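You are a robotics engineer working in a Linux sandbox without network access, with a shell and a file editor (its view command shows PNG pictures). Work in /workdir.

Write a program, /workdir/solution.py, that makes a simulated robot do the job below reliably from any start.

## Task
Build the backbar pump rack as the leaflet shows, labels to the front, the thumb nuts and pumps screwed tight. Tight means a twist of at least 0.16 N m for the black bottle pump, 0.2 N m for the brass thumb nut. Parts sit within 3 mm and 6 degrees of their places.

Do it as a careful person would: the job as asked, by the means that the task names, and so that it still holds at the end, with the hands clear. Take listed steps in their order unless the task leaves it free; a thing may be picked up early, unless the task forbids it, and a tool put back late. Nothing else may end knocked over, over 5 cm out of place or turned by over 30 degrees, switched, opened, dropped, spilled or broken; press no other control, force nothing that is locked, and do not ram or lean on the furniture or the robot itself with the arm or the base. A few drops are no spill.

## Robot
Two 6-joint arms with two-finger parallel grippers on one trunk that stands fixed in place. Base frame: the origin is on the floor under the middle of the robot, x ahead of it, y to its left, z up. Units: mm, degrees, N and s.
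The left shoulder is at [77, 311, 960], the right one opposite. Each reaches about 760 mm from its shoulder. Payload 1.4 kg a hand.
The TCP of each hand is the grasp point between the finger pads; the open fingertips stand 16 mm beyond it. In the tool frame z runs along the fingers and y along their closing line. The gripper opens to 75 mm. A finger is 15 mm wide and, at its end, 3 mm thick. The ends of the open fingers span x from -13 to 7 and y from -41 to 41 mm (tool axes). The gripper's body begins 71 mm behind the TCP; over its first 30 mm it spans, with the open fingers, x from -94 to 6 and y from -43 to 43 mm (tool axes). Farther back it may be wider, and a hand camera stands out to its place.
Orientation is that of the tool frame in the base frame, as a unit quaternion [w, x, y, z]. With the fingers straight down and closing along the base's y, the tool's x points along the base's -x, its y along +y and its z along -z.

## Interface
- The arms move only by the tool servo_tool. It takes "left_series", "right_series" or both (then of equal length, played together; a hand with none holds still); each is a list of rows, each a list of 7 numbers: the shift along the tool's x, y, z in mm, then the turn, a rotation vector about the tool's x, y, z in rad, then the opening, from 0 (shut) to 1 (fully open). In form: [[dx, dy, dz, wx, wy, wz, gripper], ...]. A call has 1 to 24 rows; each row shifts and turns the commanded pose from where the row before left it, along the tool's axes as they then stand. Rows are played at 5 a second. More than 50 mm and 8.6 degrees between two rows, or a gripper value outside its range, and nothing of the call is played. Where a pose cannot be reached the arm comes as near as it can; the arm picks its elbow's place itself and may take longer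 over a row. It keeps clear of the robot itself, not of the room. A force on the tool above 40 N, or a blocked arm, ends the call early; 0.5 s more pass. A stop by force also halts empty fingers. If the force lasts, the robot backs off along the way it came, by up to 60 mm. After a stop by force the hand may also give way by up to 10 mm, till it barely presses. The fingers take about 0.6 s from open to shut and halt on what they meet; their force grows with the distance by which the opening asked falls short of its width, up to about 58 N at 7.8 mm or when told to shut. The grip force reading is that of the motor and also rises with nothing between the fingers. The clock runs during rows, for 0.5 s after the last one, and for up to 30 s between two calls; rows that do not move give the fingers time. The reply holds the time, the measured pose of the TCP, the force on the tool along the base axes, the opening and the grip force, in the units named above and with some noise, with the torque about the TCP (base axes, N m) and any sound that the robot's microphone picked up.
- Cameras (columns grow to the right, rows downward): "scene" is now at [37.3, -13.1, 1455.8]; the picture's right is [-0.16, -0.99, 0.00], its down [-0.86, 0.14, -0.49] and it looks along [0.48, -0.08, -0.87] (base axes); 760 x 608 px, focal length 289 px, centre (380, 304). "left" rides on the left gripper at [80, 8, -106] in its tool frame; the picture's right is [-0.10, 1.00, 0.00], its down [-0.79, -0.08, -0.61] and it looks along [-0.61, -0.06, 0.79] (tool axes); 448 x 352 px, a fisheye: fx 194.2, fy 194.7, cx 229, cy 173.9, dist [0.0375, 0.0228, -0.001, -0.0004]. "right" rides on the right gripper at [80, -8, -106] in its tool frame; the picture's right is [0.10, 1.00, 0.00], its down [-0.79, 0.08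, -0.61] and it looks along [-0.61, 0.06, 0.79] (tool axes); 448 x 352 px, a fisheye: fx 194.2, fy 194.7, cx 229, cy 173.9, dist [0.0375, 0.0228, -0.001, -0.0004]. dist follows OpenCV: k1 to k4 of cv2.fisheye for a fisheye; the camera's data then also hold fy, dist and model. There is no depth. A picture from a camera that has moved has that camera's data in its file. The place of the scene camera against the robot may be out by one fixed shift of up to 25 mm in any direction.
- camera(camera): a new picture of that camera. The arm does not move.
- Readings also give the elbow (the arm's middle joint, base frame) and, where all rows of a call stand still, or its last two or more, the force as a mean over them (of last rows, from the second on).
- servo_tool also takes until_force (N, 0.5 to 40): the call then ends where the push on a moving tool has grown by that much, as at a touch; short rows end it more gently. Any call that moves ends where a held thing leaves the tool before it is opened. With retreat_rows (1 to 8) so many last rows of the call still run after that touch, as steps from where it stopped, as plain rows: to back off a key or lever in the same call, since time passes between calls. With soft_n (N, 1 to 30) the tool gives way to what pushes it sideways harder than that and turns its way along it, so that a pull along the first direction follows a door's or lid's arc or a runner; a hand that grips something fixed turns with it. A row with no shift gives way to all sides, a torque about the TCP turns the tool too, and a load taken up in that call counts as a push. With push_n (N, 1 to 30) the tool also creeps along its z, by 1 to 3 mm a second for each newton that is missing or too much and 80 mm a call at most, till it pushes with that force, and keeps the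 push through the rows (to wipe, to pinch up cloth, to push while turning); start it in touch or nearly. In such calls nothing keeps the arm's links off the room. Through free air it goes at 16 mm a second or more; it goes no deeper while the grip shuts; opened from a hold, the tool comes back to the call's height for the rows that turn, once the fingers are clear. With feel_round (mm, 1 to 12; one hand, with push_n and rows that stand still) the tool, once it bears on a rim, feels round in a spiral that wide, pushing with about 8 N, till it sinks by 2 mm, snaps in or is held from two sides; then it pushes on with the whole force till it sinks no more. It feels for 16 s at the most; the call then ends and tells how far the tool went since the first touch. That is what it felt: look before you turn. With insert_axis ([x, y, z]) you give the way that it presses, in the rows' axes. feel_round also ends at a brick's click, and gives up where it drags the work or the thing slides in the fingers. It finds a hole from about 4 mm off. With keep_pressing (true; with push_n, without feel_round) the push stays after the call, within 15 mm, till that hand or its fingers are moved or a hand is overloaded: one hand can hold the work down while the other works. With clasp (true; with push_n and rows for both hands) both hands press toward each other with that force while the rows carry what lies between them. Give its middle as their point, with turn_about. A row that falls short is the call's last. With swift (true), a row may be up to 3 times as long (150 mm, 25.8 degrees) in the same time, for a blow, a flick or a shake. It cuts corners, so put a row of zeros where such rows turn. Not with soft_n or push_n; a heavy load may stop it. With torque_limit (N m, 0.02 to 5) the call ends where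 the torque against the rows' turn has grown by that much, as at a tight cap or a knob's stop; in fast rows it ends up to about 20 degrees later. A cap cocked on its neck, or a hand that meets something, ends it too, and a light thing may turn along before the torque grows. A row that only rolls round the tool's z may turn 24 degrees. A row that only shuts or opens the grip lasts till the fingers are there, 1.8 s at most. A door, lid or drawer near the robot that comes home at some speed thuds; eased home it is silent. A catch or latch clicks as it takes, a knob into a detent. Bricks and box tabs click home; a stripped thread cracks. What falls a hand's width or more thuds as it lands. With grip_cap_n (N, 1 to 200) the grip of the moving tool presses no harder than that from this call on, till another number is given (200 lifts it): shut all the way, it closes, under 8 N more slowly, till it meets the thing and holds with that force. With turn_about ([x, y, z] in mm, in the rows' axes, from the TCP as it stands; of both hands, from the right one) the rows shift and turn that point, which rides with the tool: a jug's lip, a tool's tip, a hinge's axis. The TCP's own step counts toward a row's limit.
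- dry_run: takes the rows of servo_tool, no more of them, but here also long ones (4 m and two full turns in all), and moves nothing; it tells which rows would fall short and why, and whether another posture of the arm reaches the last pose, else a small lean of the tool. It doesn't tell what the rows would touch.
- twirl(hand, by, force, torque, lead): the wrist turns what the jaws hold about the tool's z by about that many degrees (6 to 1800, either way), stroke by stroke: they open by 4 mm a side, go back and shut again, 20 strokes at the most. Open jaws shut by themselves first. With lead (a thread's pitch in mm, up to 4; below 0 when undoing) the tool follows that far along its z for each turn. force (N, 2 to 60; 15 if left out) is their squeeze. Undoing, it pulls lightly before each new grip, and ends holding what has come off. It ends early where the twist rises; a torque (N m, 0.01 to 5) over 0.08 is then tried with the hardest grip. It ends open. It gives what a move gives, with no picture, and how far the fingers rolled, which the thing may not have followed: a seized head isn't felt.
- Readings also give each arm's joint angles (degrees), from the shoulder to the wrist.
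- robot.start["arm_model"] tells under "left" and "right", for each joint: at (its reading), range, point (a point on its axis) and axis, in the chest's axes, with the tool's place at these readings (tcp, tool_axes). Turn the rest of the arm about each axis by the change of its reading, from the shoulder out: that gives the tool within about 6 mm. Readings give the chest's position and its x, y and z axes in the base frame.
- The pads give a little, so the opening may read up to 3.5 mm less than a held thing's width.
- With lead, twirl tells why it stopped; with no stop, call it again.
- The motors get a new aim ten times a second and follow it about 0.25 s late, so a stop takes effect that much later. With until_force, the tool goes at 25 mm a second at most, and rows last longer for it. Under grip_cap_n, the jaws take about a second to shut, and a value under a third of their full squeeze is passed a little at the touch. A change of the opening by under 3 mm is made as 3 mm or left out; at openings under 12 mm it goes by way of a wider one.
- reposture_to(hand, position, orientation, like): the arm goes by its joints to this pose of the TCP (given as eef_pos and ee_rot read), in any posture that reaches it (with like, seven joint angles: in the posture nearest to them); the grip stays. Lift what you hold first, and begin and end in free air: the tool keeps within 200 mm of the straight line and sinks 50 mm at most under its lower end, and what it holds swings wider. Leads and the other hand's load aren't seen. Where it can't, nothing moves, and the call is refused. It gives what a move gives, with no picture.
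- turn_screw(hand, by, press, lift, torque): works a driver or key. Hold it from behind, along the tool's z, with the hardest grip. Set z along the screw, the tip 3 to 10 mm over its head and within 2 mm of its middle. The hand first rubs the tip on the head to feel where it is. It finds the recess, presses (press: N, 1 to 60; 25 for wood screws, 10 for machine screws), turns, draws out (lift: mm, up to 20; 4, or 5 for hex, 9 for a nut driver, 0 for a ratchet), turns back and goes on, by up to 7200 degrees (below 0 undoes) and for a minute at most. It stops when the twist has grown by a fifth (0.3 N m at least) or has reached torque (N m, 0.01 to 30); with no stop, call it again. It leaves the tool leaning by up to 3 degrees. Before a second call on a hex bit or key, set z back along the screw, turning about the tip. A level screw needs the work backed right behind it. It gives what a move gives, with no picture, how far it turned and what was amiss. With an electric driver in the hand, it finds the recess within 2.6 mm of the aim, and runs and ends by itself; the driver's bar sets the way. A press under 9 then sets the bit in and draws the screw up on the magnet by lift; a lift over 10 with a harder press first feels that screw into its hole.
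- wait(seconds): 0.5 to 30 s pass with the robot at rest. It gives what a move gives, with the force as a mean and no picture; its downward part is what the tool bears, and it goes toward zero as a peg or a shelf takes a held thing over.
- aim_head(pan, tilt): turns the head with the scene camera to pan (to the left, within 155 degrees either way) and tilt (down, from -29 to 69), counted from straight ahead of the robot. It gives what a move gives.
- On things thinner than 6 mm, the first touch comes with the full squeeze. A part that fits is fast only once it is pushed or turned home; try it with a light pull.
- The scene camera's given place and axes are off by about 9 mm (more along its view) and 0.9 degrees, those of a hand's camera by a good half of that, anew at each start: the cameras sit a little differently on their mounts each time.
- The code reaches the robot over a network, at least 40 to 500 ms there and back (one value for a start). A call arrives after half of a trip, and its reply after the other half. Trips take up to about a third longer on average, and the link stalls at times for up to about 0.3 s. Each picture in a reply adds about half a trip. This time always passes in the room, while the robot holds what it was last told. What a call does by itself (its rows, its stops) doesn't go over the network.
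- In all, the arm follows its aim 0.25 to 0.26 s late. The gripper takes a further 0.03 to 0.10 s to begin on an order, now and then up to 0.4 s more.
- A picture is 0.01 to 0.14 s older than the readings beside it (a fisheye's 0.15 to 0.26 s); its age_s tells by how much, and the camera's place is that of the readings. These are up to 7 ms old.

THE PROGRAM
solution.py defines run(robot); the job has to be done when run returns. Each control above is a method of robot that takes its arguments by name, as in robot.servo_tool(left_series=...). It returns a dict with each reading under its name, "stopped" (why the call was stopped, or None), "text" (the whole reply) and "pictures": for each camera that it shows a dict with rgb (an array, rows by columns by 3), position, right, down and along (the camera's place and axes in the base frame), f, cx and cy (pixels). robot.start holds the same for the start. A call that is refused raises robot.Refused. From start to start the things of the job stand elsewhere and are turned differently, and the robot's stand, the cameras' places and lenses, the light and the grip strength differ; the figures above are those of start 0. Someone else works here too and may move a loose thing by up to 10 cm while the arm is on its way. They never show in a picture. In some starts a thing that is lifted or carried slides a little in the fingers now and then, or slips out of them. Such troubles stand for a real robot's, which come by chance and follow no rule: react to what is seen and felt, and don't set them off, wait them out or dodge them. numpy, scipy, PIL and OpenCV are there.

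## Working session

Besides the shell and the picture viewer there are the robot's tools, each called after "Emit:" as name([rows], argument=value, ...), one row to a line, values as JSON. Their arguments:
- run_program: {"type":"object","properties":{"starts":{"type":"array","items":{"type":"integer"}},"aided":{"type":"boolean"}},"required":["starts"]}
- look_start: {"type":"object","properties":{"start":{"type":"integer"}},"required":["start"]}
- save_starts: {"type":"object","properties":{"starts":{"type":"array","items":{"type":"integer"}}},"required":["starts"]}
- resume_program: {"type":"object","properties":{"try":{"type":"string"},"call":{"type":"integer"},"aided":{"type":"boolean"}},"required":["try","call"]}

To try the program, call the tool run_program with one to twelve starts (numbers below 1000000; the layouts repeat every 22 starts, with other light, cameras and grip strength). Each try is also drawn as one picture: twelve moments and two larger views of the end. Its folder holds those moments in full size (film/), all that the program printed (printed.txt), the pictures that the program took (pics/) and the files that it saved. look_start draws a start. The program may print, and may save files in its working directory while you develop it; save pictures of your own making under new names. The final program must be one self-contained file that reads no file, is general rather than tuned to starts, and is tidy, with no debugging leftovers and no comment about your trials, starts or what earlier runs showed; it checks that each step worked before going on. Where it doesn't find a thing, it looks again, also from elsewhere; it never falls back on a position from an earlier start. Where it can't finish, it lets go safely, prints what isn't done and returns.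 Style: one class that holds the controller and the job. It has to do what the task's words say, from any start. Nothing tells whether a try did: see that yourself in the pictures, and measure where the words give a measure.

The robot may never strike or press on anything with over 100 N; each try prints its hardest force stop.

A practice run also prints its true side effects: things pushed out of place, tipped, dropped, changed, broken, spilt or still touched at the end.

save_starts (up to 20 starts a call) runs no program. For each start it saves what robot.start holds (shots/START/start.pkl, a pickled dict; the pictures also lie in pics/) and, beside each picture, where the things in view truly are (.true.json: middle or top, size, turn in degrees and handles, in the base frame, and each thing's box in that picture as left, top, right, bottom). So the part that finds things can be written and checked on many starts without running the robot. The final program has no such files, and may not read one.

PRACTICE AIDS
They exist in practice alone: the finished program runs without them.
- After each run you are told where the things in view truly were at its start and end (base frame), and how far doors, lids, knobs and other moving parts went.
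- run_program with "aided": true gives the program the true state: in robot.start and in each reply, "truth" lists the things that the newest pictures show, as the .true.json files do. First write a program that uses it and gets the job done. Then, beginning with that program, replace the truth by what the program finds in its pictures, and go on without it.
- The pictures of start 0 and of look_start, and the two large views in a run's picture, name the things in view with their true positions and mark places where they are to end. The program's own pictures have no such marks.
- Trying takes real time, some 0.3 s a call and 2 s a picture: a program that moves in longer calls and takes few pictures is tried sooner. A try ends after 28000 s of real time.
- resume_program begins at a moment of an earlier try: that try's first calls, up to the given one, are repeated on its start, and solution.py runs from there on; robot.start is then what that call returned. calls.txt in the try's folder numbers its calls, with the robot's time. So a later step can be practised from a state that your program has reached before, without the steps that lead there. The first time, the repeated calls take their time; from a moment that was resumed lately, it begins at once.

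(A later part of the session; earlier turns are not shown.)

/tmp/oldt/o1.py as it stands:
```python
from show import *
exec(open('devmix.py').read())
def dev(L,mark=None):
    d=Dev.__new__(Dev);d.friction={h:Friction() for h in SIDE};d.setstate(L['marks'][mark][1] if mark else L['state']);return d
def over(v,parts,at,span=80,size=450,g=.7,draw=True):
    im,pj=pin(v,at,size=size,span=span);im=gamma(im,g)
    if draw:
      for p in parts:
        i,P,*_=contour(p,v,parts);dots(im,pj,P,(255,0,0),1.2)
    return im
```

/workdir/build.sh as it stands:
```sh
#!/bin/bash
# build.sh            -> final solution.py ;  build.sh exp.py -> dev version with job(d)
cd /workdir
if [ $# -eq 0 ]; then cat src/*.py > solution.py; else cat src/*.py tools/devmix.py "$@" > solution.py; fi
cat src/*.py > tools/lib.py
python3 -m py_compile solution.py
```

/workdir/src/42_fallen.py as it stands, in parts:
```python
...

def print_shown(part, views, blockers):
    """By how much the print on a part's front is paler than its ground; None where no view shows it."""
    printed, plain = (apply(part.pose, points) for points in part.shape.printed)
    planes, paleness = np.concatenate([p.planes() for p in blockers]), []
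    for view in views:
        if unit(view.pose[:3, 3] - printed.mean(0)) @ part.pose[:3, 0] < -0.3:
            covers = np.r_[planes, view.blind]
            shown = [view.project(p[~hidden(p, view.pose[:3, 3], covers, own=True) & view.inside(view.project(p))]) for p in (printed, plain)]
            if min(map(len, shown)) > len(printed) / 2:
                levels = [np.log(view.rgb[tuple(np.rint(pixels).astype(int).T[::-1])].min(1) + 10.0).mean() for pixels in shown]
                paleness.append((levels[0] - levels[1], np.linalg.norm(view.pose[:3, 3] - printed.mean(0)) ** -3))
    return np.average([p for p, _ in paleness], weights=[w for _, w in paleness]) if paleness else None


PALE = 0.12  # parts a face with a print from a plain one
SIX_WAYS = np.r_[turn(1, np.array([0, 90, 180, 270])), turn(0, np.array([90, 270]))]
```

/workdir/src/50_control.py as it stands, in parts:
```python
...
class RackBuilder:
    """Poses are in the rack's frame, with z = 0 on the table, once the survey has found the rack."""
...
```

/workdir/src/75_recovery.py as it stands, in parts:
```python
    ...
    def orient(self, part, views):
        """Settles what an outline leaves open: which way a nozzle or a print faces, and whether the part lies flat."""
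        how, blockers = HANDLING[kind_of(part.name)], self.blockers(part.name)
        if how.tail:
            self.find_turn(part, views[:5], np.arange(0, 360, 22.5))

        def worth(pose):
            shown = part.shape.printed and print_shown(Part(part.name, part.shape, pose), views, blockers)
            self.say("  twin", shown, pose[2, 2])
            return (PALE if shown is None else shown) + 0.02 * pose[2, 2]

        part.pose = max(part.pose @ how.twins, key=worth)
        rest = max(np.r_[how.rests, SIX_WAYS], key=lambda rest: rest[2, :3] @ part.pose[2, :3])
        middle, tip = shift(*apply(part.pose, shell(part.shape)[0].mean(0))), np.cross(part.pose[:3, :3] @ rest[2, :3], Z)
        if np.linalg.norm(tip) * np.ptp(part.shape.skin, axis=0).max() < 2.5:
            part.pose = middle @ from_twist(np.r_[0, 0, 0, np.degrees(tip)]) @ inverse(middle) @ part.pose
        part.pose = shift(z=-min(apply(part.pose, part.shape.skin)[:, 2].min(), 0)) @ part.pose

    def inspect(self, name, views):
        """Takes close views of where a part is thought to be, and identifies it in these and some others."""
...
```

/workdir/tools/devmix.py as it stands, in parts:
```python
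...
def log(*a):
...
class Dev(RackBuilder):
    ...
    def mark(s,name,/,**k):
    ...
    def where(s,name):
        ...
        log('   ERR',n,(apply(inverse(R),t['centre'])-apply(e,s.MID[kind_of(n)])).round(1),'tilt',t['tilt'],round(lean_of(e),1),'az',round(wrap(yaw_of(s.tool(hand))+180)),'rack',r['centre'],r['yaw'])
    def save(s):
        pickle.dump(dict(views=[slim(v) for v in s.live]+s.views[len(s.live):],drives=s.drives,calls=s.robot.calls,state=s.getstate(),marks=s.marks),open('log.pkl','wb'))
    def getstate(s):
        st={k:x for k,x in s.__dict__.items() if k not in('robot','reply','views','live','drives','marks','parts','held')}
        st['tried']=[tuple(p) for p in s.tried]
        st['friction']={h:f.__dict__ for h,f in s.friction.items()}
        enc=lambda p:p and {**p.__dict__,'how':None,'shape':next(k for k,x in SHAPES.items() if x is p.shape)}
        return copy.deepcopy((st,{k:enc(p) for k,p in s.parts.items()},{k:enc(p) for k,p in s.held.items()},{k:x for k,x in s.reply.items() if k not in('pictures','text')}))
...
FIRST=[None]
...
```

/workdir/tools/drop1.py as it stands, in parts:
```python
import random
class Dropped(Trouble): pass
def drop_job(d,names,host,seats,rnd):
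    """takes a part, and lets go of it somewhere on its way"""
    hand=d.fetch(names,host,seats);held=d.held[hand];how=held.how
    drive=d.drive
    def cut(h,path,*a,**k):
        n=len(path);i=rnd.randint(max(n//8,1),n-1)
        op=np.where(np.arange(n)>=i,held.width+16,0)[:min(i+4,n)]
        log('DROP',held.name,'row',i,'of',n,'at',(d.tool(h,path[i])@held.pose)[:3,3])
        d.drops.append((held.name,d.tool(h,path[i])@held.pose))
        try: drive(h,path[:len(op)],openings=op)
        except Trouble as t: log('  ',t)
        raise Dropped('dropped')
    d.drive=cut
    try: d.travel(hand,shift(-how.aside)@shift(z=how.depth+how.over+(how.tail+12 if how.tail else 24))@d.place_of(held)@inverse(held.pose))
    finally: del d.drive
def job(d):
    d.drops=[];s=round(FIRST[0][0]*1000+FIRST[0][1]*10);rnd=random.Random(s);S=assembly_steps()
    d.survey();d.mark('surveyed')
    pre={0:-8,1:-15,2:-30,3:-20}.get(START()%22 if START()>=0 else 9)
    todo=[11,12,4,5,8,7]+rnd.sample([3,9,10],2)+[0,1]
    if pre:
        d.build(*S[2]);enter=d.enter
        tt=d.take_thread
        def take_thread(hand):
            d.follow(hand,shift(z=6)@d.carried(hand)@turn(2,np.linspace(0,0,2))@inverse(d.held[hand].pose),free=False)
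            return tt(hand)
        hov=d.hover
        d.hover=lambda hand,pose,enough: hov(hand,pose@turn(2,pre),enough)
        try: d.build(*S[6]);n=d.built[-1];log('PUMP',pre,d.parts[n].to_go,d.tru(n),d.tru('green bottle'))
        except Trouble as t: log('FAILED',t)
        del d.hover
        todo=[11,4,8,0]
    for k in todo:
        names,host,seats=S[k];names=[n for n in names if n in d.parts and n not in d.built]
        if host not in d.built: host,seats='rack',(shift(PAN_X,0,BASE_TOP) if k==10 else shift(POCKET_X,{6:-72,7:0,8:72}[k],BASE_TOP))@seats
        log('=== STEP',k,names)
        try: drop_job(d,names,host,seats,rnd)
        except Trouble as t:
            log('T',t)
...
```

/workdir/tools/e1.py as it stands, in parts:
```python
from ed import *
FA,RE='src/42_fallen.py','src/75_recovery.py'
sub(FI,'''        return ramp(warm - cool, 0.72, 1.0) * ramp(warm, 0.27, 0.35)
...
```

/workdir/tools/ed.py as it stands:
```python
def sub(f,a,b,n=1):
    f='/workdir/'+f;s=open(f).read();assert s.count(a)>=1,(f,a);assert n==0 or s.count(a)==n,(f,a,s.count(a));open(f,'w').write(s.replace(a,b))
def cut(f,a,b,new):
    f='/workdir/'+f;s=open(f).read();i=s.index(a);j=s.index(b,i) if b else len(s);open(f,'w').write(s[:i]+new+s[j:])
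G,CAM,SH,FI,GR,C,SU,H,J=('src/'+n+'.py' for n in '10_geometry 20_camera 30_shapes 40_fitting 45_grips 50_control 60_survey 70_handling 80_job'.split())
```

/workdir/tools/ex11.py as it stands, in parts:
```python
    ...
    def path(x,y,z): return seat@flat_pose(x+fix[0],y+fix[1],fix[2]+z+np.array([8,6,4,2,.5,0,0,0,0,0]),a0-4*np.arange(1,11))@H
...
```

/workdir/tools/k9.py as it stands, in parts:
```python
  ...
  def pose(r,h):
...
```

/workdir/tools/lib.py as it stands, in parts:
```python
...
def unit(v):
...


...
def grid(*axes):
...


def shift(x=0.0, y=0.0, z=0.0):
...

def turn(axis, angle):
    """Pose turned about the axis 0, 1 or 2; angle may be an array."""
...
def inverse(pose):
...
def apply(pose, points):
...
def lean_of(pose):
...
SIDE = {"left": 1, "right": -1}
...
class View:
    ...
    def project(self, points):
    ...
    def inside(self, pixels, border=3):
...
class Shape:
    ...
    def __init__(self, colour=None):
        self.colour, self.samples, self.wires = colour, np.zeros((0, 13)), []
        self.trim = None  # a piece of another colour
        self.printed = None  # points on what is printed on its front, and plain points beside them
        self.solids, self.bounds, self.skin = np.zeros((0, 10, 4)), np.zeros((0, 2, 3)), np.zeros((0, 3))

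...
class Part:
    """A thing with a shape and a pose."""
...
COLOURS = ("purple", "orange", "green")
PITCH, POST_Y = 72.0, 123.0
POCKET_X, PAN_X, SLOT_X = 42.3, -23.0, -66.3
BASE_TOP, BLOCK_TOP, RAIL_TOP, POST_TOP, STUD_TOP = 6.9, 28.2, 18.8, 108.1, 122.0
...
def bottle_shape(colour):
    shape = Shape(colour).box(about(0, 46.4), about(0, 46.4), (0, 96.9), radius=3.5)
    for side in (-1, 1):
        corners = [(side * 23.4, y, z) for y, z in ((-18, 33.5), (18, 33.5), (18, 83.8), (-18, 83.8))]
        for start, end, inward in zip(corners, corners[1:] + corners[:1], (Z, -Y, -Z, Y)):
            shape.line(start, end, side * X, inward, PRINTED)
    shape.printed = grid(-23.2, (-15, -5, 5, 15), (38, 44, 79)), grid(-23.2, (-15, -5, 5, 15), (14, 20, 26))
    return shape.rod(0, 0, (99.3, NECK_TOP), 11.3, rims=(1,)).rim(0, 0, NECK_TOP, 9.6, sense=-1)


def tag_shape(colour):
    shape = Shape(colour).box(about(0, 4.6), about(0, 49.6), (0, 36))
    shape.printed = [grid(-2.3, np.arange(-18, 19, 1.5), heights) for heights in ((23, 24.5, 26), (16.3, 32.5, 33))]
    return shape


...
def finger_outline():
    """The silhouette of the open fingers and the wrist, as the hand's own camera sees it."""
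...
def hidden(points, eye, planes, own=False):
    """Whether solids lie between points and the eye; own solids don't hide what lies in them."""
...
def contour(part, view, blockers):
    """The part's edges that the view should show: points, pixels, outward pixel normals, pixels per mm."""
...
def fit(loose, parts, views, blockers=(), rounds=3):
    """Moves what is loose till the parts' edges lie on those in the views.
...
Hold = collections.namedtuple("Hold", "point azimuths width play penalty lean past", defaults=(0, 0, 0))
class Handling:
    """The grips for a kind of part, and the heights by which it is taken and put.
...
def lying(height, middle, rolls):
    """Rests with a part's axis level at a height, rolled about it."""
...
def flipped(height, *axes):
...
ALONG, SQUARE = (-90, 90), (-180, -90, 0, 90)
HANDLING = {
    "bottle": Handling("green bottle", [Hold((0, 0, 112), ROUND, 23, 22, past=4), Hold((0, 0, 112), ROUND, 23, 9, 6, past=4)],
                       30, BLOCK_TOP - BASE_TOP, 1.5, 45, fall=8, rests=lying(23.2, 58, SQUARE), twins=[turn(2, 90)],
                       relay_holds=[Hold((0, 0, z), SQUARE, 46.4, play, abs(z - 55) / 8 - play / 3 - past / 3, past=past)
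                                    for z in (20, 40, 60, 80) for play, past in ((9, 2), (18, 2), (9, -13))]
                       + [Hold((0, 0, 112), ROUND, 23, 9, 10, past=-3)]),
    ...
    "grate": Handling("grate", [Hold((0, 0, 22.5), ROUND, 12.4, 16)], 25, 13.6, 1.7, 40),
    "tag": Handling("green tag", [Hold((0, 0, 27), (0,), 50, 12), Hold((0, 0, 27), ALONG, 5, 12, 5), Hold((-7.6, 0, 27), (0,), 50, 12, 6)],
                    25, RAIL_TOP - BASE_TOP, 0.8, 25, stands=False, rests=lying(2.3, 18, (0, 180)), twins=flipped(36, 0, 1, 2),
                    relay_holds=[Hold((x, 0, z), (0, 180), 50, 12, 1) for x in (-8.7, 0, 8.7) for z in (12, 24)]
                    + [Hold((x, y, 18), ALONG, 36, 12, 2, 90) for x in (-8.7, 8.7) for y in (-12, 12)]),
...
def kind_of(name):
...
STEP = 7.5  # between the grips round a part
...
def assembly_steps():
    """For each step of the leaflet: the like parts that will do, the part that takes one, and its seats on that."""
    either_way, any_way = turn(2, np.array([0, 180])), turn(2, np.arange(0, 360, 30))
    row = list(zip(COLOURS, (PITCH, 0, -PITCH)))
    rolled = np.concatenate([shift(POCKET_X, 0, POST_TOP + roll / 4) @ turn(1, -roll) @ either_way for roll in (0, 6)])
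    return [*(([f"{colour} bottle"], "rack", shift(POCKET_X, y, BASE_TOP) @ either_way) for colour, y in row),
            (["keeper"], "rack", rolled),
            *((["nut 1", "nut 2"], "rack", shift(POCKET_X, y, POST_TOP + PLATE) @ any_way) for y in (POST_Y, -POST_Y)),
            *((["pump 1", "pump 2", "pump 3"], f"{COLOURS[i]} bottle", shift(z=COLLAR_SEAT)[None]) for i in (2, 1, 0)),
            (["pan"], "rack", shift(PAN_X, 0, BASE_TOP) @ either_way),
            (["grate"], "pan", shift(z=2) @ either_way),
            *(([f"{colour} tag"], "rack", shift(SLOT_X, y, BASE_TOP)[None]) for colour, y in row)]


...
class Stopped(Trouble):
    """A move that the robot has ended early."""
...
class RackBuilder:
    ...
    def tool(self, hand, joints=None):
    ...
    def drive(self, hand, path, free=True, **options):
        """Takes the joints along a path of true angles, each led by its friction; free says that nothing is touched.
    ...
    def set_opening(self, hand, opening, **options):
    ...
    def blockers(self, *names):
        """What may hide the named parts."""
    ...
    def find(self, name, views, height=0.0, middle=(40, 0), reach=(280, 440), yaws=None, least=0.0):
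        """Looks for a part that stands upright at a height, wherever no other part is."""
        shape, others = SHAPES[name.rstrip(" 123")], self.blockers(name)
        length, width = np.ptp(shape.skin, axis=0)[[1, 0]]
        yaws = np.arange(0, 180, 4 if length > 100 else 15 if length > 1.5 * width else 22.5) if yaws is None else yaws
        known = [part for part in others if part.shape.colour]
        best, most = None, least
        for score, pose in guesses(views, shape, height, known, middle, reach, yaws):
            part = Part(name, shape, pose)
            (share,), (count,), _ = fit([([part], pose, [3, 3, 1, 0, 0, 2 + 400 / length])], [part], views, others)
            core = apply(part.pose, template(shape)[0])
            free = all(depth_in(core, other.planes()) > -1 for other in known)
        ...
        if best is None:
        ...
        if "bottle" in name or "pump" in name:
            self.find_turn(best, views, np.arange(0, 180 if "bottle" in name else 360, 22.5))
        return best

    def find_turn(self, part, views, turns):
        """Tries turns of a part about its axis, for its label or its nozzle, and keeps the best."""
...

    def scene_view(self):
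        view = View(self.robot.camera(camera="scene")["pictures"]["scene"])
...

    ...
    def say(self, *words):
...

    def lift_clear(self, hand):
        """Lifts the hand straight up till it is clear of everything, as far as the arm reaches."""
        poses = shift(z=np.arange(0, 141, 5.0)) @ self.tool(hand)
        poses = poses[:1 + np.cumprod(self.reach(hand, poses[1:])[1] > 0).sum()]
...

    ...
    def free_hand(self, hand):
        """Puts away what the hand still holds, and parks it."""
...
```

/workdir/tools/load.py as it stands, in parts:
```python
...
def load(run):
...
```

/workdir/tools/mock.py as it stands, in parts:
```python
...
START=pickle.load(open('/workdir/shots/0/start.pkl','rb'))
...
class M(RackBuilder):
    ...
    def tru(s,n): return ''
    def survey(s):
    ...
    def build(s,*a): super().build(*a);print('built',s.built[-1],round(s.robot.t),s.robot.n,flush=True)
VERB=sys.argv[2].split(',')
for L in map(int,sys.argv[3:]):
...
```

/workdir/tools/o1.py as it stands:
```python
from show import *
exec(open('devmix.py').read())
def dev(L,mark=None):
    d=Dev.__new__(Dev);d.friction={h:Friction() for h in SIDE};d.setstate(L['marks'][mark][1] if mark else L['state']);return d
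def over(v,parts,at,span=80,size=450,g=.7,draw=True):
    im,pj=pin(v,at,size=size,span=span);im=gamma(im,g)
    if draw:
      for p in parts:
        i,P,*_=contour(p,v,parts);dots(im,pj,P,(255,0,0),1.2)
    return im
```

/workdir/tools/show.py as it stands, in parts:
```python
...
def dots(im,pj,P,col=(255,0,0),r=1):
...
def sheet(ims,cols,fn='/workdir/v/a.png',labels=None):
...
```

View /workdir/v/a.png

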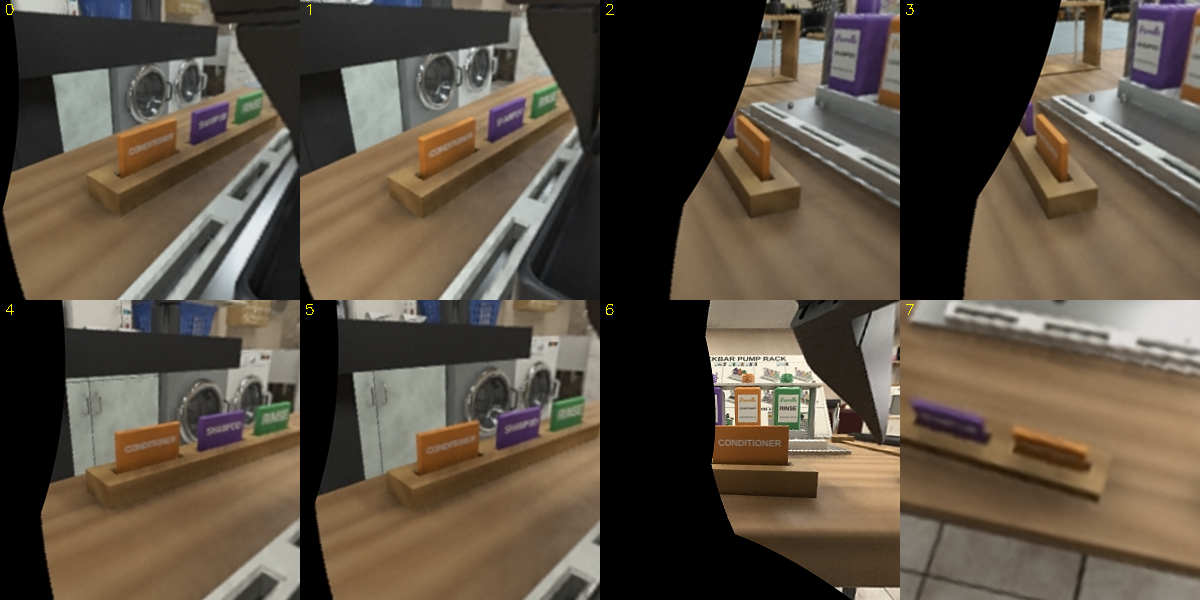

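```bash
cd /workdir/tools; python3 - <<'E'
from ed import *
R='src/75_recovery.py';F='src/42_fallen.py'
cut(F,"def print_shown(","SIX_WAYS = ",'''def print_shown(part, views, blockers):
    """Above 0 where the views show a part's print where it should be, below 0 where they don't, and 0 if they can't tell."""
    if not part.shape.printed:
        return 0.0
    *patches, least = part.shape.printed
    planes, paleness, weights = np.concatenate([p.planes() for p in blockers]), [least], [1e-12]
    for view, face in itertools.product(views, part.pose @ EITHER_WAY):
        printed, plain = (apply(face, points) for points in patches)
        if unit(view.pose[:3, 3] - printed.mean(0)) @ face[:3, 0] < -0.3:
            covers = np.r_[planes, view.blind]
            shown = [view.project(p[~hidden(p, view.pose[:3, 3], covers, own=True) & view.inside(view.project(p))]) for p in (printed, plain)]
            if min(map(len, shown)) > len(printed) / 2:
                levels = [np.log(view.rgb[tuple(np.rint(pixels).astype(int).T[::-1])].min(1) + 10.0).mean() for pixels in shown]
                paleness.append(levels[0] - levels[1])
                weights.append(np.linalg.norm(view.pose[:3, 3] - printed.mean(0)) ** -3)
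    return np.average(np.subtract(paleness, least), weights=weights)


EITHER_WAY = turn(2, np.array([0, 180]))
''')
sub(SH,"# points on what is printed on its front, and plain points beside them","# points on the print on its front and back, plain points beside them, and how much paler the print is at least")
sub(SH,"grid(-23.2, (-15, -5, 5, 15), (14, 20, 26))","grid(-23.2, (-15, -5, 5, 15), (14, 20, 26)), 0.26")
sub(SH,"[grid(-2.3, np.arange(-18, 19, 1.5), heights) for heights in ((23, 24.5, 26), (16.3, 32.5, 33))]","*(grid(-2.3, np.arange(-18, 19, 1.5), zs) for zs in ((23, 24.5, 26), (16.3, 32.5, 33))), -0.12")
cut(R,"        def worth(pose):\n            shown","        rest = max(",'''        part.pose = max(part.pose @ how.twins,
                        key=lambda pose: print_shown(Part(part.name, part.shape, pose), views, blockers) + 0.02 * pose[2, 2])
''')
sub(R,"np.arange(0, 360, 22.5))\n\n","np.arange(0, 360, 22.5))\n")
cut(H,"        shown = part.shape.printed and","\n\n    def lift_clear",'''        self.say("print", print_shown(part, views, self.blockers(name)))
        return (seen and np.linalg.norm((part.pose - place)[:3, 3]) < 4 and lean_of(part.pose) < 5
                and print_shown(part, views, self.blockers(name)) >= 0)''')
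cut(GR,'    "tag": Handling(','                    relay_holds=[Hold((x, 0, z)','''    "tag": Handling("green tag", [Hold((0, 0, 27), (0, 180), 50, 12), Hold((0, 0, 27), ALONG, 5, 12, 5),
                                  Hold((0, 0, 27), (0, 180), 50, 12, 6, past=-7.6)],
                    25, RAIL_TOP - BASE_TOP, 0.8, 25, stands=False, rests=lying(2.3, 18, (0, 180)), twins=flipped(36, 0),
''')
sub(GR,"    either_way, any_way = turn(2, np.array([0, 180])), turn(2, np.arange(0, 360, 30))\n    row = list(zip(COLOURS, (PITCH, 0, -PITCH)))","    row, any_way = list(zip(COLOURS, (PITCH, 0, -PITCH))), turn(2, np.arange(0, 360, 30))")
sub(GR,"either_way","EITHER_WAY",0)
sub(GR,"shift(SLOT_X, y, BASE_TOP)[None])","shift(SLOT_X, y, BASE_TOP) @ EITHER_WAY)")
E
cd ..; ./build.sh; cd tools; export OMP_NUM_THREADS=1; python3 t3.py 036_start2{2,3,7,9} 036_start3{4,7,9} 036_start40; grep -n "def place" -A14 ../src/80_job.py
```

```text
036_start22 ['pb 0.13', 'ob 0.47', 'gb 0.22', 'pt 0.76', 'ot 0.88', 'gt 0.59'] ['0.85/0.85/-0.16/-0.16', '1.07/1.07/-0.19/-0.19', '0.60/0.60/-0.12/-0.12', '0.45/-0.46', '0.39/-0.67', '0.46/-0.60']
036_start23 ['pb 0.00', 'ob 0.36', 'gb 0.00', 'pt 0.78', 'ot 0.92', 'gt 0.70'] ['0.86/0.86/-0.12/-0.12', '1.13/1.13/-0.13/-0.13', '0.68/0.68/-0.08/-0.08', '0.29/-0.30', '0.18/-0.37', '0.32/-0.35']
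036_start27 ['pb 0.24', 'ob 0.54', 'gb 0.40', 'pt 0.77', 'ot 0.84', 'gt 0.62'] ['0.81/0.81/-0.15/-0.15', '1.01/1.01/-0.13/-0.13', '0.72/0.72/-0.17/-0.17', '0.48/-0.48', '0.45/-0.67', '0.45/-0.64']
036_start29 ['pb 0.27', 'ob 0.33', 'gb 0.14', 'pt 0.81', 'ot 0.87', 'gt 0.66'] ['0.87/0.87/-0.15/-0.15', '1.07/1.07/-0.12/-0.12', '0.68/0.68/-0.11/-0.11', '0.43/-0.40', '0.32/-0.60', '0.46/-0.64']
036_start34 ['pb 0.19', 'ob 0.00', 'gb 0.31', 'pt 0.82', 'ot 0.90', 'gt 0.64'] ['0.77/0.77/-0.16/-0.16', '0.62/0.62/-0.11/-0.11', '0.74/0.74/-0.15/-0.15', '0.33/-0.29', '0.14/-0.33', '0.35/-0.41']
036_start37 ['pb 0.26', 'ob 0.00', 'gb 0.24', 'pt 0.00', 'ot 0.81', 'gt 0.00'] ['0.86/0.86/0.00/0.00', '0.81/0.81/-0.26/-0.26', '0.67/0.67/-0.23/-0.23', '0.23/-0.32', '0.05/-0.43', '0.18/-0.33']
036_start39 ['pb 0.28', 'ob 0.23', 'gb 0.26', 'pt 0.84', 'ot 0.79', 'gt 0.69'] ['0.81/0.81/-0.11/-0.11', '0.80/0.80/-0.07/-0.07', '0.49/0.49/-0.19/-0.19', '0.35/-0.42', '0.23/-0.53', '0.35/-0.46']
036_start40 ['pb 0.00', 'ob 0.38', 'gb 0.27', 'pt 0.72', 'ot 0.92', 'gt 0.67'] ['0.74/0.74/-0.06/-0.06', '1.03/1.03/-0.06/-0.06', '0.68/0.68/-0.14/-0.14', '0.73/-0.34', '0.71/-0.66', '0.61/-0.49']
29:    def place(self, hand, seat):
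30-        """Sets the held part in its place and lets go of it."""
31-        part = self.held[hand]
32-        self.put(hand)
33-        self.release(hand)
34-        part.seat, part.to_go = seat, max(360 * part.how.turns - FIRST_TWIST, 0)
35-        self.built.append(part.name)
36-        self.withdraw(hand)
37-        if not part.how.torque:
38-            part.pose = self.place_of(part)
39-            if not self.seated(part.name, [self.sight(hand, part.host)]):
40-                raise Trouble(f"the {part.name} doesn't sit in its place")
41-
42-    def build(self, names, host, seats):
43-        """One step of the leaflet. After a trouble it goes on with a part that is still held well, or else looks the table over."""
```

```bash
cd /workdir/tools; python3 - <<'E'
from ed import *
R='src/75_recovery.py'
cut(R,"        how, blockers = HANDLING[kind_of(part.name)], self.blockers(part.name)","        rest = max(",'''        how = HANDLING[kind_of(part.name)]
        if how.tail:
            self.find_turn(part, views[:5], np.arange(0, 360, 22.5))
        self.find_print(part, views)
''')
sub(SU,'''np.arange(0, 180 if "bottle" in name else 360, 22.5))
''','''np.arange(0, 180 if "bottle" in name else 360, 22.5))
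            self.find_print(best, views)
''')
sub(SU,'''    def scene_view(self):''','''    def find_print(self, part, views):
        """Of the poses that share a part's outline, takes that in which its print shows, or else the one right way up."""
        def worth(pose):
            return print_shown(Part(part.name, part.shape, pose), views, self.blockers(part.name)) + 0.02 * pose[2, 2]

        part.pose = max(part.pose @ HANDLING[kind_of(part.name)].twins, key=worth)

    def scene_view(self):''')
s=open('devmix.py').read()
s=s.replace("    def save(s):","""    def inspect(s,name,views):
        ok=super().inspect(name,views);p=s.parts[name].pose
        log('INSPECT',name,ok,'at',apply(p,s.MID[kind_of(name)]).round(),'base',apply(inverse(s.base['left'])@p,s.MID[kind_of(name)]).round(),'lean',round(lean_of(p)),s.robot.truth and s.tru(name))
        return ok
    def save(s):""").replace("'views','live','drives','marks','parts','held')}","'views','live','drives','marks','parts','held','trials','first') and not callable(x)}")
open('devmix.py','w').write(s)
open('drop2.py','w').write('''import random
CAP=1750
class Capped(BaseException): pass
class GiveUp(BaseException): pass
_play,_put,_recover=Dev.play,Dev.put,Dev.recover
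def play(d,*a,**k):
    if d.robot.t>CAP: raise Capped()
    return _play(d,*a,**k)
def put(d,hand):
    if not d.inject: return _put(d,hand)
    d.inject=False;held=d.held[hand];drive=d.drive
    def cut(h,path,*a,**k):
        del d.drive
        n=len(path);i=RND.randint(max(n//8,1),n-1);op=np.where(np.arange(n)>=i,held.width+14,0)[:min(i+3,n)]
        log('DROP',held.name,'row',i,'of',n,'at',(d.tool(h,path[i])@held.pose)[:3,3])
        try: drive(h,path[:len(op)],openings=op)
        except Trouble as t: log('  ',t)
        d.set_opening(h,held.width+14);d.set_opening(h,0)
        raise Stopped('dropped on purpose')
    d.drive=cut
    try: _put(d,hand)
    finally: d.__dict__.pop('drive',None)
def recover(d,names,attempt):
    if attempt>4: raise GiveUp()
    _recover(d,names,attempt);d.mark(f'recovered {len(d.built)} {attempt}')
Dev.play,Dev.put,Dev.recover,Dev.screw=play,put,recover,lambda d,name:None
RND=random.Random()
def steps(d,todo,drops):
    S=assembly_steps()
    for k in todo:
        names,host,seats=S[k]
        if host not in d.built or (k in (4,5) and 'keeper' not in d.built): continue
        log('=== STEP',k,names);d.mark(f'step {k}');d.inject=k in drops
        try:
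            d.build(names,host,seats);name=d.built[-1]
            log('DONE',round(d.robot.t),name,d.tru(name),d.tru(host))
        except (Exception,GiveUp) as t:
            log('FAILED',t if isinstance(t,(Trouble,GiveUp)) else traceback.format_exc())
            for h in SIDE:
                try: d.free_hand(h)
                except Exception as t: log('FAILED free',traceback.format_exc());return
            d.lost.clear();d.wanted=None
        d.save()
def job(d):
    RND.seed(round(FIRST[0][0]*1000+FIRST[0][1]*10)+SEED)
    try:
        d.survey();d.mark('surveyed')
        if START() in GROUP_B:
            Dev.take_thread=lambda d,h:True
            later=[[6],[7],[11],[12],[9,10]];RND.shuffle(later)
            steps(d,[2,1]+sum(later,[]),range(6,14))
        else: steps(d,range(6),range(6))
    except Capped: log('CAPPED')
SEED=0;GROUP_B=(1,3,7,14,16)
''')
E
cd ..; ./build.sh; cd tools; export OMP_NUM_THREADS=1; (python3 mock.py 0.06 TROUBLE 0 18 3 > ../v/a.txt 2>&1 &); python3 s5.py q 036_start22 036_start27 036_start37 2>&1 | tail -30; sleep 45; cat ../v/a.txt | cut -c1-150 | grep -v "^built"
```

```text
rest [ -24.62 -186.36   -0.54    0.      0.     87.27]
           pan [-72.52   1.6   -0.27] 1.0
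         grate [-70.93   0.42  -0.4 ] -0.2
    purple tag [-73.62   0.16   4.8 ] 0.1
    orange tag [-72.71  -0.37   4.8 ] 0.1
     green tag [-73.54  -0.31   4.8 ] 0.1
        holder [-71.61   1.16  -0.26] 0.1
         nut 1 [-73.1    0.67  -0.59] -5.0
         nut 2 [-72.02   1.42  -1.3 ] 13.0
23.967251777648926
rack [ 0.  0.  0.  0.  0. -0.]
deck [-438.94  -70.27 -745.66   -0.11   -1.57    0.08]
leaflet [129.83  37.08  -0.56   0.    -0.     0.15]
        pump 1 [ -0.14  -0.9  102.88] 0.2
        pump 2 [ -0.08  -1.05 102.97] 0.6
        pump 3 [-74.77  -1.18 102.97] 0.6
stand [-17.95 283.29  -0.6   -0.     0.     0.04]
 purple bottle [-72.35  -1.88   0.73] 0.2
 orange bottle [-73.37  -3.08   0.63] -178.8
  green bottle [-73.64  -0.21   0.05] -0.4
        keeper [-72.87   1.1   13.99] 0.2
rest [ -39.97 -198.39   -0.01    0.      0.    -87.78]
           pan [-71.96   1.2   -0.72] 0.6
         grate [-72.66   2.12  -0.4 ] 0.5
    purple tag [-73.98  -0.56   4.93] 0.4
    orange tag [-74.16  -0.24   4.93] -0.6
     green tag [-72.8    0.12   4.93] 0.4
        holder [-72.97  -0.55  -0.11] -0.6
         nut 1 [-73.18   0.4   -0.86] -8.0
         nut 2 [13.2  -8.11 -0.36] -8.0
9 20 TROUBLE the purple bottle is not where it was
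63 197 TROUBLE the purple bottle doesn't sit in its place
114 352 TROUBLE the purple bottle doesn't sit in its place
Traceback (most recent call last):
  File "/workdir/tools/mock.py", line 51, in <module>
    R=Fake(rng);d=R.d=M(R);d.L=L;d.run()
                                 ~~~~~^^
  File "/workdir/tools/lib.py", line 2367, in run
    self.build(*steps[0])
    ~~~~~~~~~~^^^^^^^^^^^
  File "/workdir/tools/mock.py", line 44, in build
    def build(s,*a): super().build(*a);print('built',s.built[-1],round(s.robot.t),s.robot.n,flush=True)
                     ~~~~~~~~~~~~~^^^^
  File "/workdir/tools/lib.py", line 2303, in build
    self.recover(names, attempt)
    ~~~~~~~~~~~~^^^^^^^^^^^^^^^^
  File "/workdir/tools/lib.py", line 2358, in recover
    self.search(name, views)
    ~~~~~~~~~~~^^^^^^^^^^^^^
  File "/workdir/tools/lib.py", line 2246, in search
    for pose in itertools.chain(stood, self.sightings(name, views, last)):
                ~~~~~~~~~~~~~~~^^^^^^^^^^^^^^^^^^^^^^^^^^^^^^^^^^^^^^^^^^
  File "/workdir/tools/mock.py", line 40, in sightings
    def sightings(s,name,views,near): yield s.old[name]
                                            ~~~~~^^^^^^
KeyError: 'pump 1'
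```

```bash
cd /workdir/tools; python3 - <<'E'
s=open('mock.py').read()
s=s.replace("yield s.old[name]","yield s.__dict__.get('old',{}).get(name,near)").replace("VERB=sys.argv","lib.print_shown=lambda *a:0\nVERB=sys.argv")
open('mock.py','w').write(s)
E
export OMP_NUM_THREADS=1; (timeout 100 python3 mock.py 0.04 TROUBLE 0 18 > ../v/a.txt 2>&1 &); timeout 100 python3 mock.py 0.04 TROUBLE 3 5 | cut -c1-150 | grep -v "^built"; cat ../v/a.txt | cut -c1-150 | grep -v "^built"
```

```text
25 55 TROUBLE the left arm held thing left the tool
499 1229 TROUBLE the fingers missed the pump 3
The rack is built.
36 81 TROUBLE the left arm held thing left the tool
121 317 TROUBLE the right arm held thing left the tool
151 419 TROUBLE the keeper is not where it was
229 635 TROUBLE the left arm held thing left the tool
785 1886 TROUBLE the grate is not where it was
880 2143 TROUBLE the green tag doesn't sit in its place
The rack is built.
438 1012 TROUBLE the left arm held thing left the tool
The rack is built.
378 909 TROUBLE the right arm held thing left the tool
```

```bash
cd /workdir; tail -qn1 runs/036*/log.txt; tail -qn1 runs/037_start{4,5,6}/log.txt;  ./build.sh tools/drop2.py && echo ok
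```

```text
cpu 68.57 robot 2112.1 calls 1059 rss 244 wall 3265.77
cpu 69.55 robot 1984.4 calls 1053 rss 294 wall 3121.01
cpu 1.04 robot 79.6 calls 43 rss 129 wall 95.25
cpu 85.28 robot 2408.1 calls 1284 rss 268 wall 3888.52
cpu 60.5 robot 1905.6 calls 966 rss 239 wall 3102.49
cpu 220.04 robot 2501.3 calls 1092 rss 322 wall 3517.98
cpu 67.09 robot 2103.5 calls 998 rss 253 wall 3314.15
cpu 100.43 robot 2500.1 calls 1416 rss 351 wall 3689.43
cpu 75.28 robot 2143.1 calls 939 rss 305 wall 3144.02
cpu 75.13 robot 2466.9 calls 1148 rss 295 wall 3836.55
cpu 81.45 robot 1563.2 calls 803 rss 236 wall 2604.52
cpu 147.91 robot 2375.5 calls 1207 rss 321 wall 3563.72
cpu 38.35 robot 628.7 calls 314 rss 196 wall 1015.82
cpu 45.54 robot 733.4 calls 327 rss 202 wall 1035.19
cpu 36.47 robot 641.1 calls 312 rss 199 wall 943.89
ok
```

```bash
cd /workdir; cat runs/036_start25/log.txt | cut -c1-300; cat runs/036_start25/printed.txt | tail -20; for s in runs/036*; do echo $s $(cat $s/printed.txt | head -1 | cut -c1-100); done
```

```text
cpu 1.04 robot 79.6 calls 43 rss 129 wall 95.25
Traceback (most recent call last):
  File "solution.py", line 2009, in run
    try: job(d)
         ~~~^^^
  File "solution.py", line 2020, in job
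    if not d.parts: d.survey();d.mark('surveyed')
                    ~~~~~~~~^^
  File "solution.py", line 1311, in survey
    self.find_mount(hand, tours[hand])
    ~~~~~~~~~~~~~~~^^^^^^^^^^^^^^^^^^^
  File "solution.py", line 1197, in find_mount
    raise Trouble(f"the {hand} camera doesn't see its fingers")
<run_path>.Trouble: the right camera doesn't see its fingers
runs/036_start22 built 14 in 2112
runs/036_start23 built 14 in 1984
runs/036_start25 Traceback (most recent call last):
runs/036_start27 built 14 in 2408
runs/036_start29 built 14 in 1906
runs/036_start32 capped
runs/036_start34 built 14 in 2104
runs/036_start35 capped
runs/036_start37 built 14 in 2143
runs/036_start39 built 14 in 2467
runs/036_start40 built 14 in 1563
runs/036_start41 built 12 in 2376
```

```bash
cd /workdir/tools; grep -n "find_mount" -A16 ../old/pre_recovery/50_control.py | head -20; cat > t5.py <<'E'
from o1 import *
import glob
ims=[]
for r in sys.argv[1:]:
    L=load(r);out=[]
    for hand in SIDE:
        V=[v for v in L['views'][:18] if v.hand==hand];steady=copy.copy(V[0]);steady.rgb=np.percentile([v.rgb for v in V],60,axis=0).astype(np.uint8)
        M=np.array(START[hand]) if 0 else None
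        S=pickle.load(open('/workdir/shots/0/start.pkl','rb'));d=RackBuilder(type('R',(),dict(start=S))())
        steady.pose,steady.mount=d.mount[hand],None;f=Part('f',finger_outline(),np.eye(4))
        sh=fit([([steady],shift(*steady.pose[:3,3]),[5,4,5,.4,.4,.4])],[f],[steady])[0];out.append(sh[0])
        if len(sys.argv)<4:
            im=cv2.resize(steady.rgb,None,fx=2,fy=2);dots(im,lambda P:steady.project(P)*2+.5,contour(f,steady,[])[1]);ims.append(im)
    print(r,np.round(out,2))
if ims: sheet(ims,2)
E
rm ../v/a.png; python3 t5.py 036_start25
```

```text
307:    def find_mount(self, hand, views):
308-        """Seats the camera on its gripper by the outline of the fingers, and balances its colours by the wrist."""
309-        steady = copy.copy(views[0])
310-        steady.rgb = np.percentile([view.rgb for view in views], 60, axis=0).astype(np.uint8)
311-        wrist = steady.rgb[-27:-7, 200:260].mean((0, 1)) + 6
312-        self.balance[hand] = np.clip(wrist[1] * WRIST_TINT / wrist, 0.85, 1.18)
313-        for view in views + [steady]:
314-            view.tint(self.balance[hand])
315-        steady.pose, steady.mount = self.mount[hand], None
316-        fingers = Part("fingers", finger_outline(), np.eye(4))
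317-        share = fit([([steady], shift(*steady.pose[:3, 3]), [5, 4, 5, 0.4, 0.4, 0.4])], [fingers], [steady])[0]
318-        if share[0] < 0.35:
319-            raise Trouble(f"the {hand} camera doesn't see its fingers")
320-        self.mount[hand] = steady.pose
321-        for view in views:
322-            view.pose, view.mount = self.tool(hand, view.joints) @ steady.pose, steady.pose
323-
036_start25 [0.91 0.47]
```

View /workdir/v/a.png

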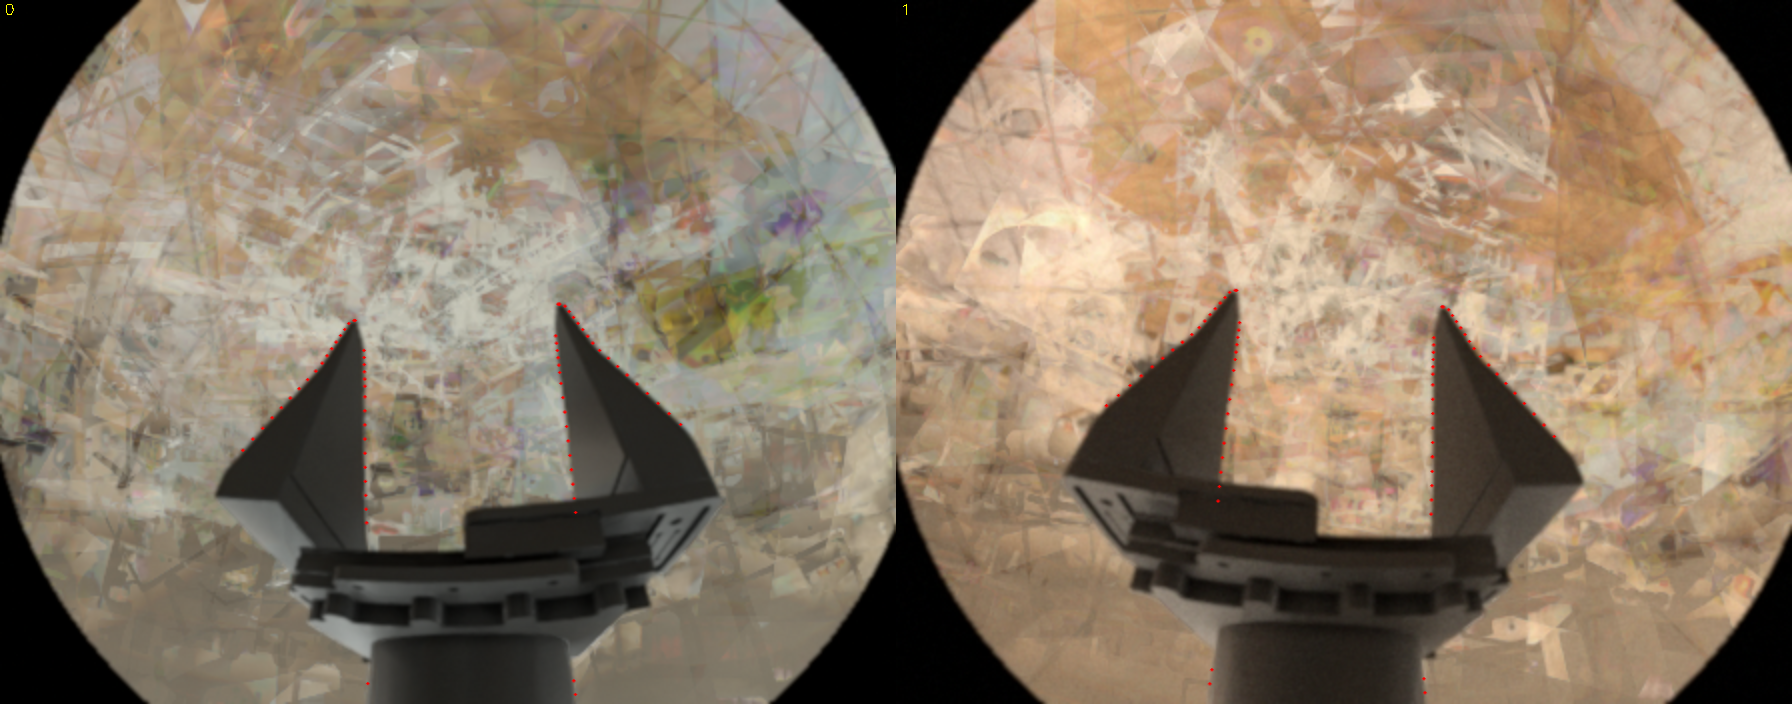

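```bash
cd /workdir && ls && cat build.sh && cat tools/drop2.py && wc -l src/*.py && ps aux | grep python | head
```

```text
__pycache__
build.sh
mk.sh
old
pics
runs
shots
solution.py
src
start0
tools
v
#!/bin/bash
# build.sh            -> final solution.py ;  build.sh exp.py -> dev version with job(d)
cd /workdir
if [ $# -eq 0 ]; then cat src/*.py > solution.py; else cat src/*.py tools/devmix.py "$@" > solution.py; fi
cat src/*.py > tools/lib.py
python3 -m py_compile solution.py
import random
CAP=1750
class Capped(BaseException): pass
class GiveUp(BaseException): pass
_play,_put,_recover=Dev.play,Dev.put,Dev.recover
def play(d,*a,**k):
    if d.robot.t>CAP: raise Capped()
    return _play(d,*a,**k)
def put(d,hand):
    if not d.inject: return _put(d,hand)
    d.inject=False;held=d.held[hand];drive=d.drive
    def cut(h,path,*a,**k):
        del d.drive
        n=len(path);i=RND.randint(max(n//8,1),n-1);op=np.where(np.arange(n)>=i,held.width+14,0)[:min(i+3,n)]
        log('DROP',held.name,'row',i,'of',n,'at',(d.tool(h,path[i])@held.pose)[:3,3])
        try: drive(h,path[:len(op)],openings=op)
        except Trouble as t: log('  ',t)
        d.set_opening(h,held.width+14);d.set_opening(h,0)
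        raise Stopped('dropped on purpose')
    d.drive=cut
    try: _put(d,hand)
    finally: d.__dict__.pop('drive',None)
def recover(d,names,attempt):
    if attempt>4: raise GiveUp()
    _recover(d,names,attempt);d.mark(f'recovered {len(d.built)} {attempt}')
Dev.play,Dev.put,Dev.recover,Dev.screw=play,put,recover,lambda d,name:None
RND=random.Random()
def steps(d,todo,drops):
    S=assembly_steps()
    for k in todo:
        names,host,seats=S[k]
        if host not in d.built or (k in (4,5) and 'keeper' not in d.built): continue
        log('=== STEP',k,names);d.mark(f'step {k}');d.inject=k in drops
        try:
            d.build(names,host,seats);name=d.built[-1]
            log('DONE',round(d.robot.t),name,d.tru(name),d.tru(host))
        except (Exception,GiveUp) as t:
            log('FAILED',t if isinstance(t,(Trouble,GiveUp)) else traceback.format_exc())
            for h in SIDE:
                try: d.free_hand(h)
                except Exception as t: log('FAILED free',traceback.format_exc());return
            d.lost.clear();d.wanted=None
        d.save()
def job(d):
    RND.seed(round(FIRST[0][0]*1000+FIRST[0][1]*10)+SEED)
    try:
        d.survey();d.mark('surveyed')
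        if START() in GROUP_B:
            Dev.take_thread=lambda d,h:True
            later=[[6],[7],[11],[12],[9,10]];RND.shuffle(later)
            steps(d,[2,1]+sum(later,[]),range(6,14))
        else: steps(d,range(6),range(6))
    except Capped: log('CAPPED')
SEED=0;GROUP_B=(1,3,7,14,16)
   190 src/10_geometry.py
   160 src/20_camera.py
   251 src/30_shapes.py
   205 src/40_fitting.py
   134 src/42_fallen.py
   155 src/45_grips.py
   364 src/50_control.py
   127 src/60_survey.py
   460 src/70_handling.py
    89 src/72_relays.py
   117 src/75_recovery.py
   129 src/80_job.py
  2381 total
agent    13989  0.0  0.0   4320  2652 ?        S    02:59   0:00 grep python
```

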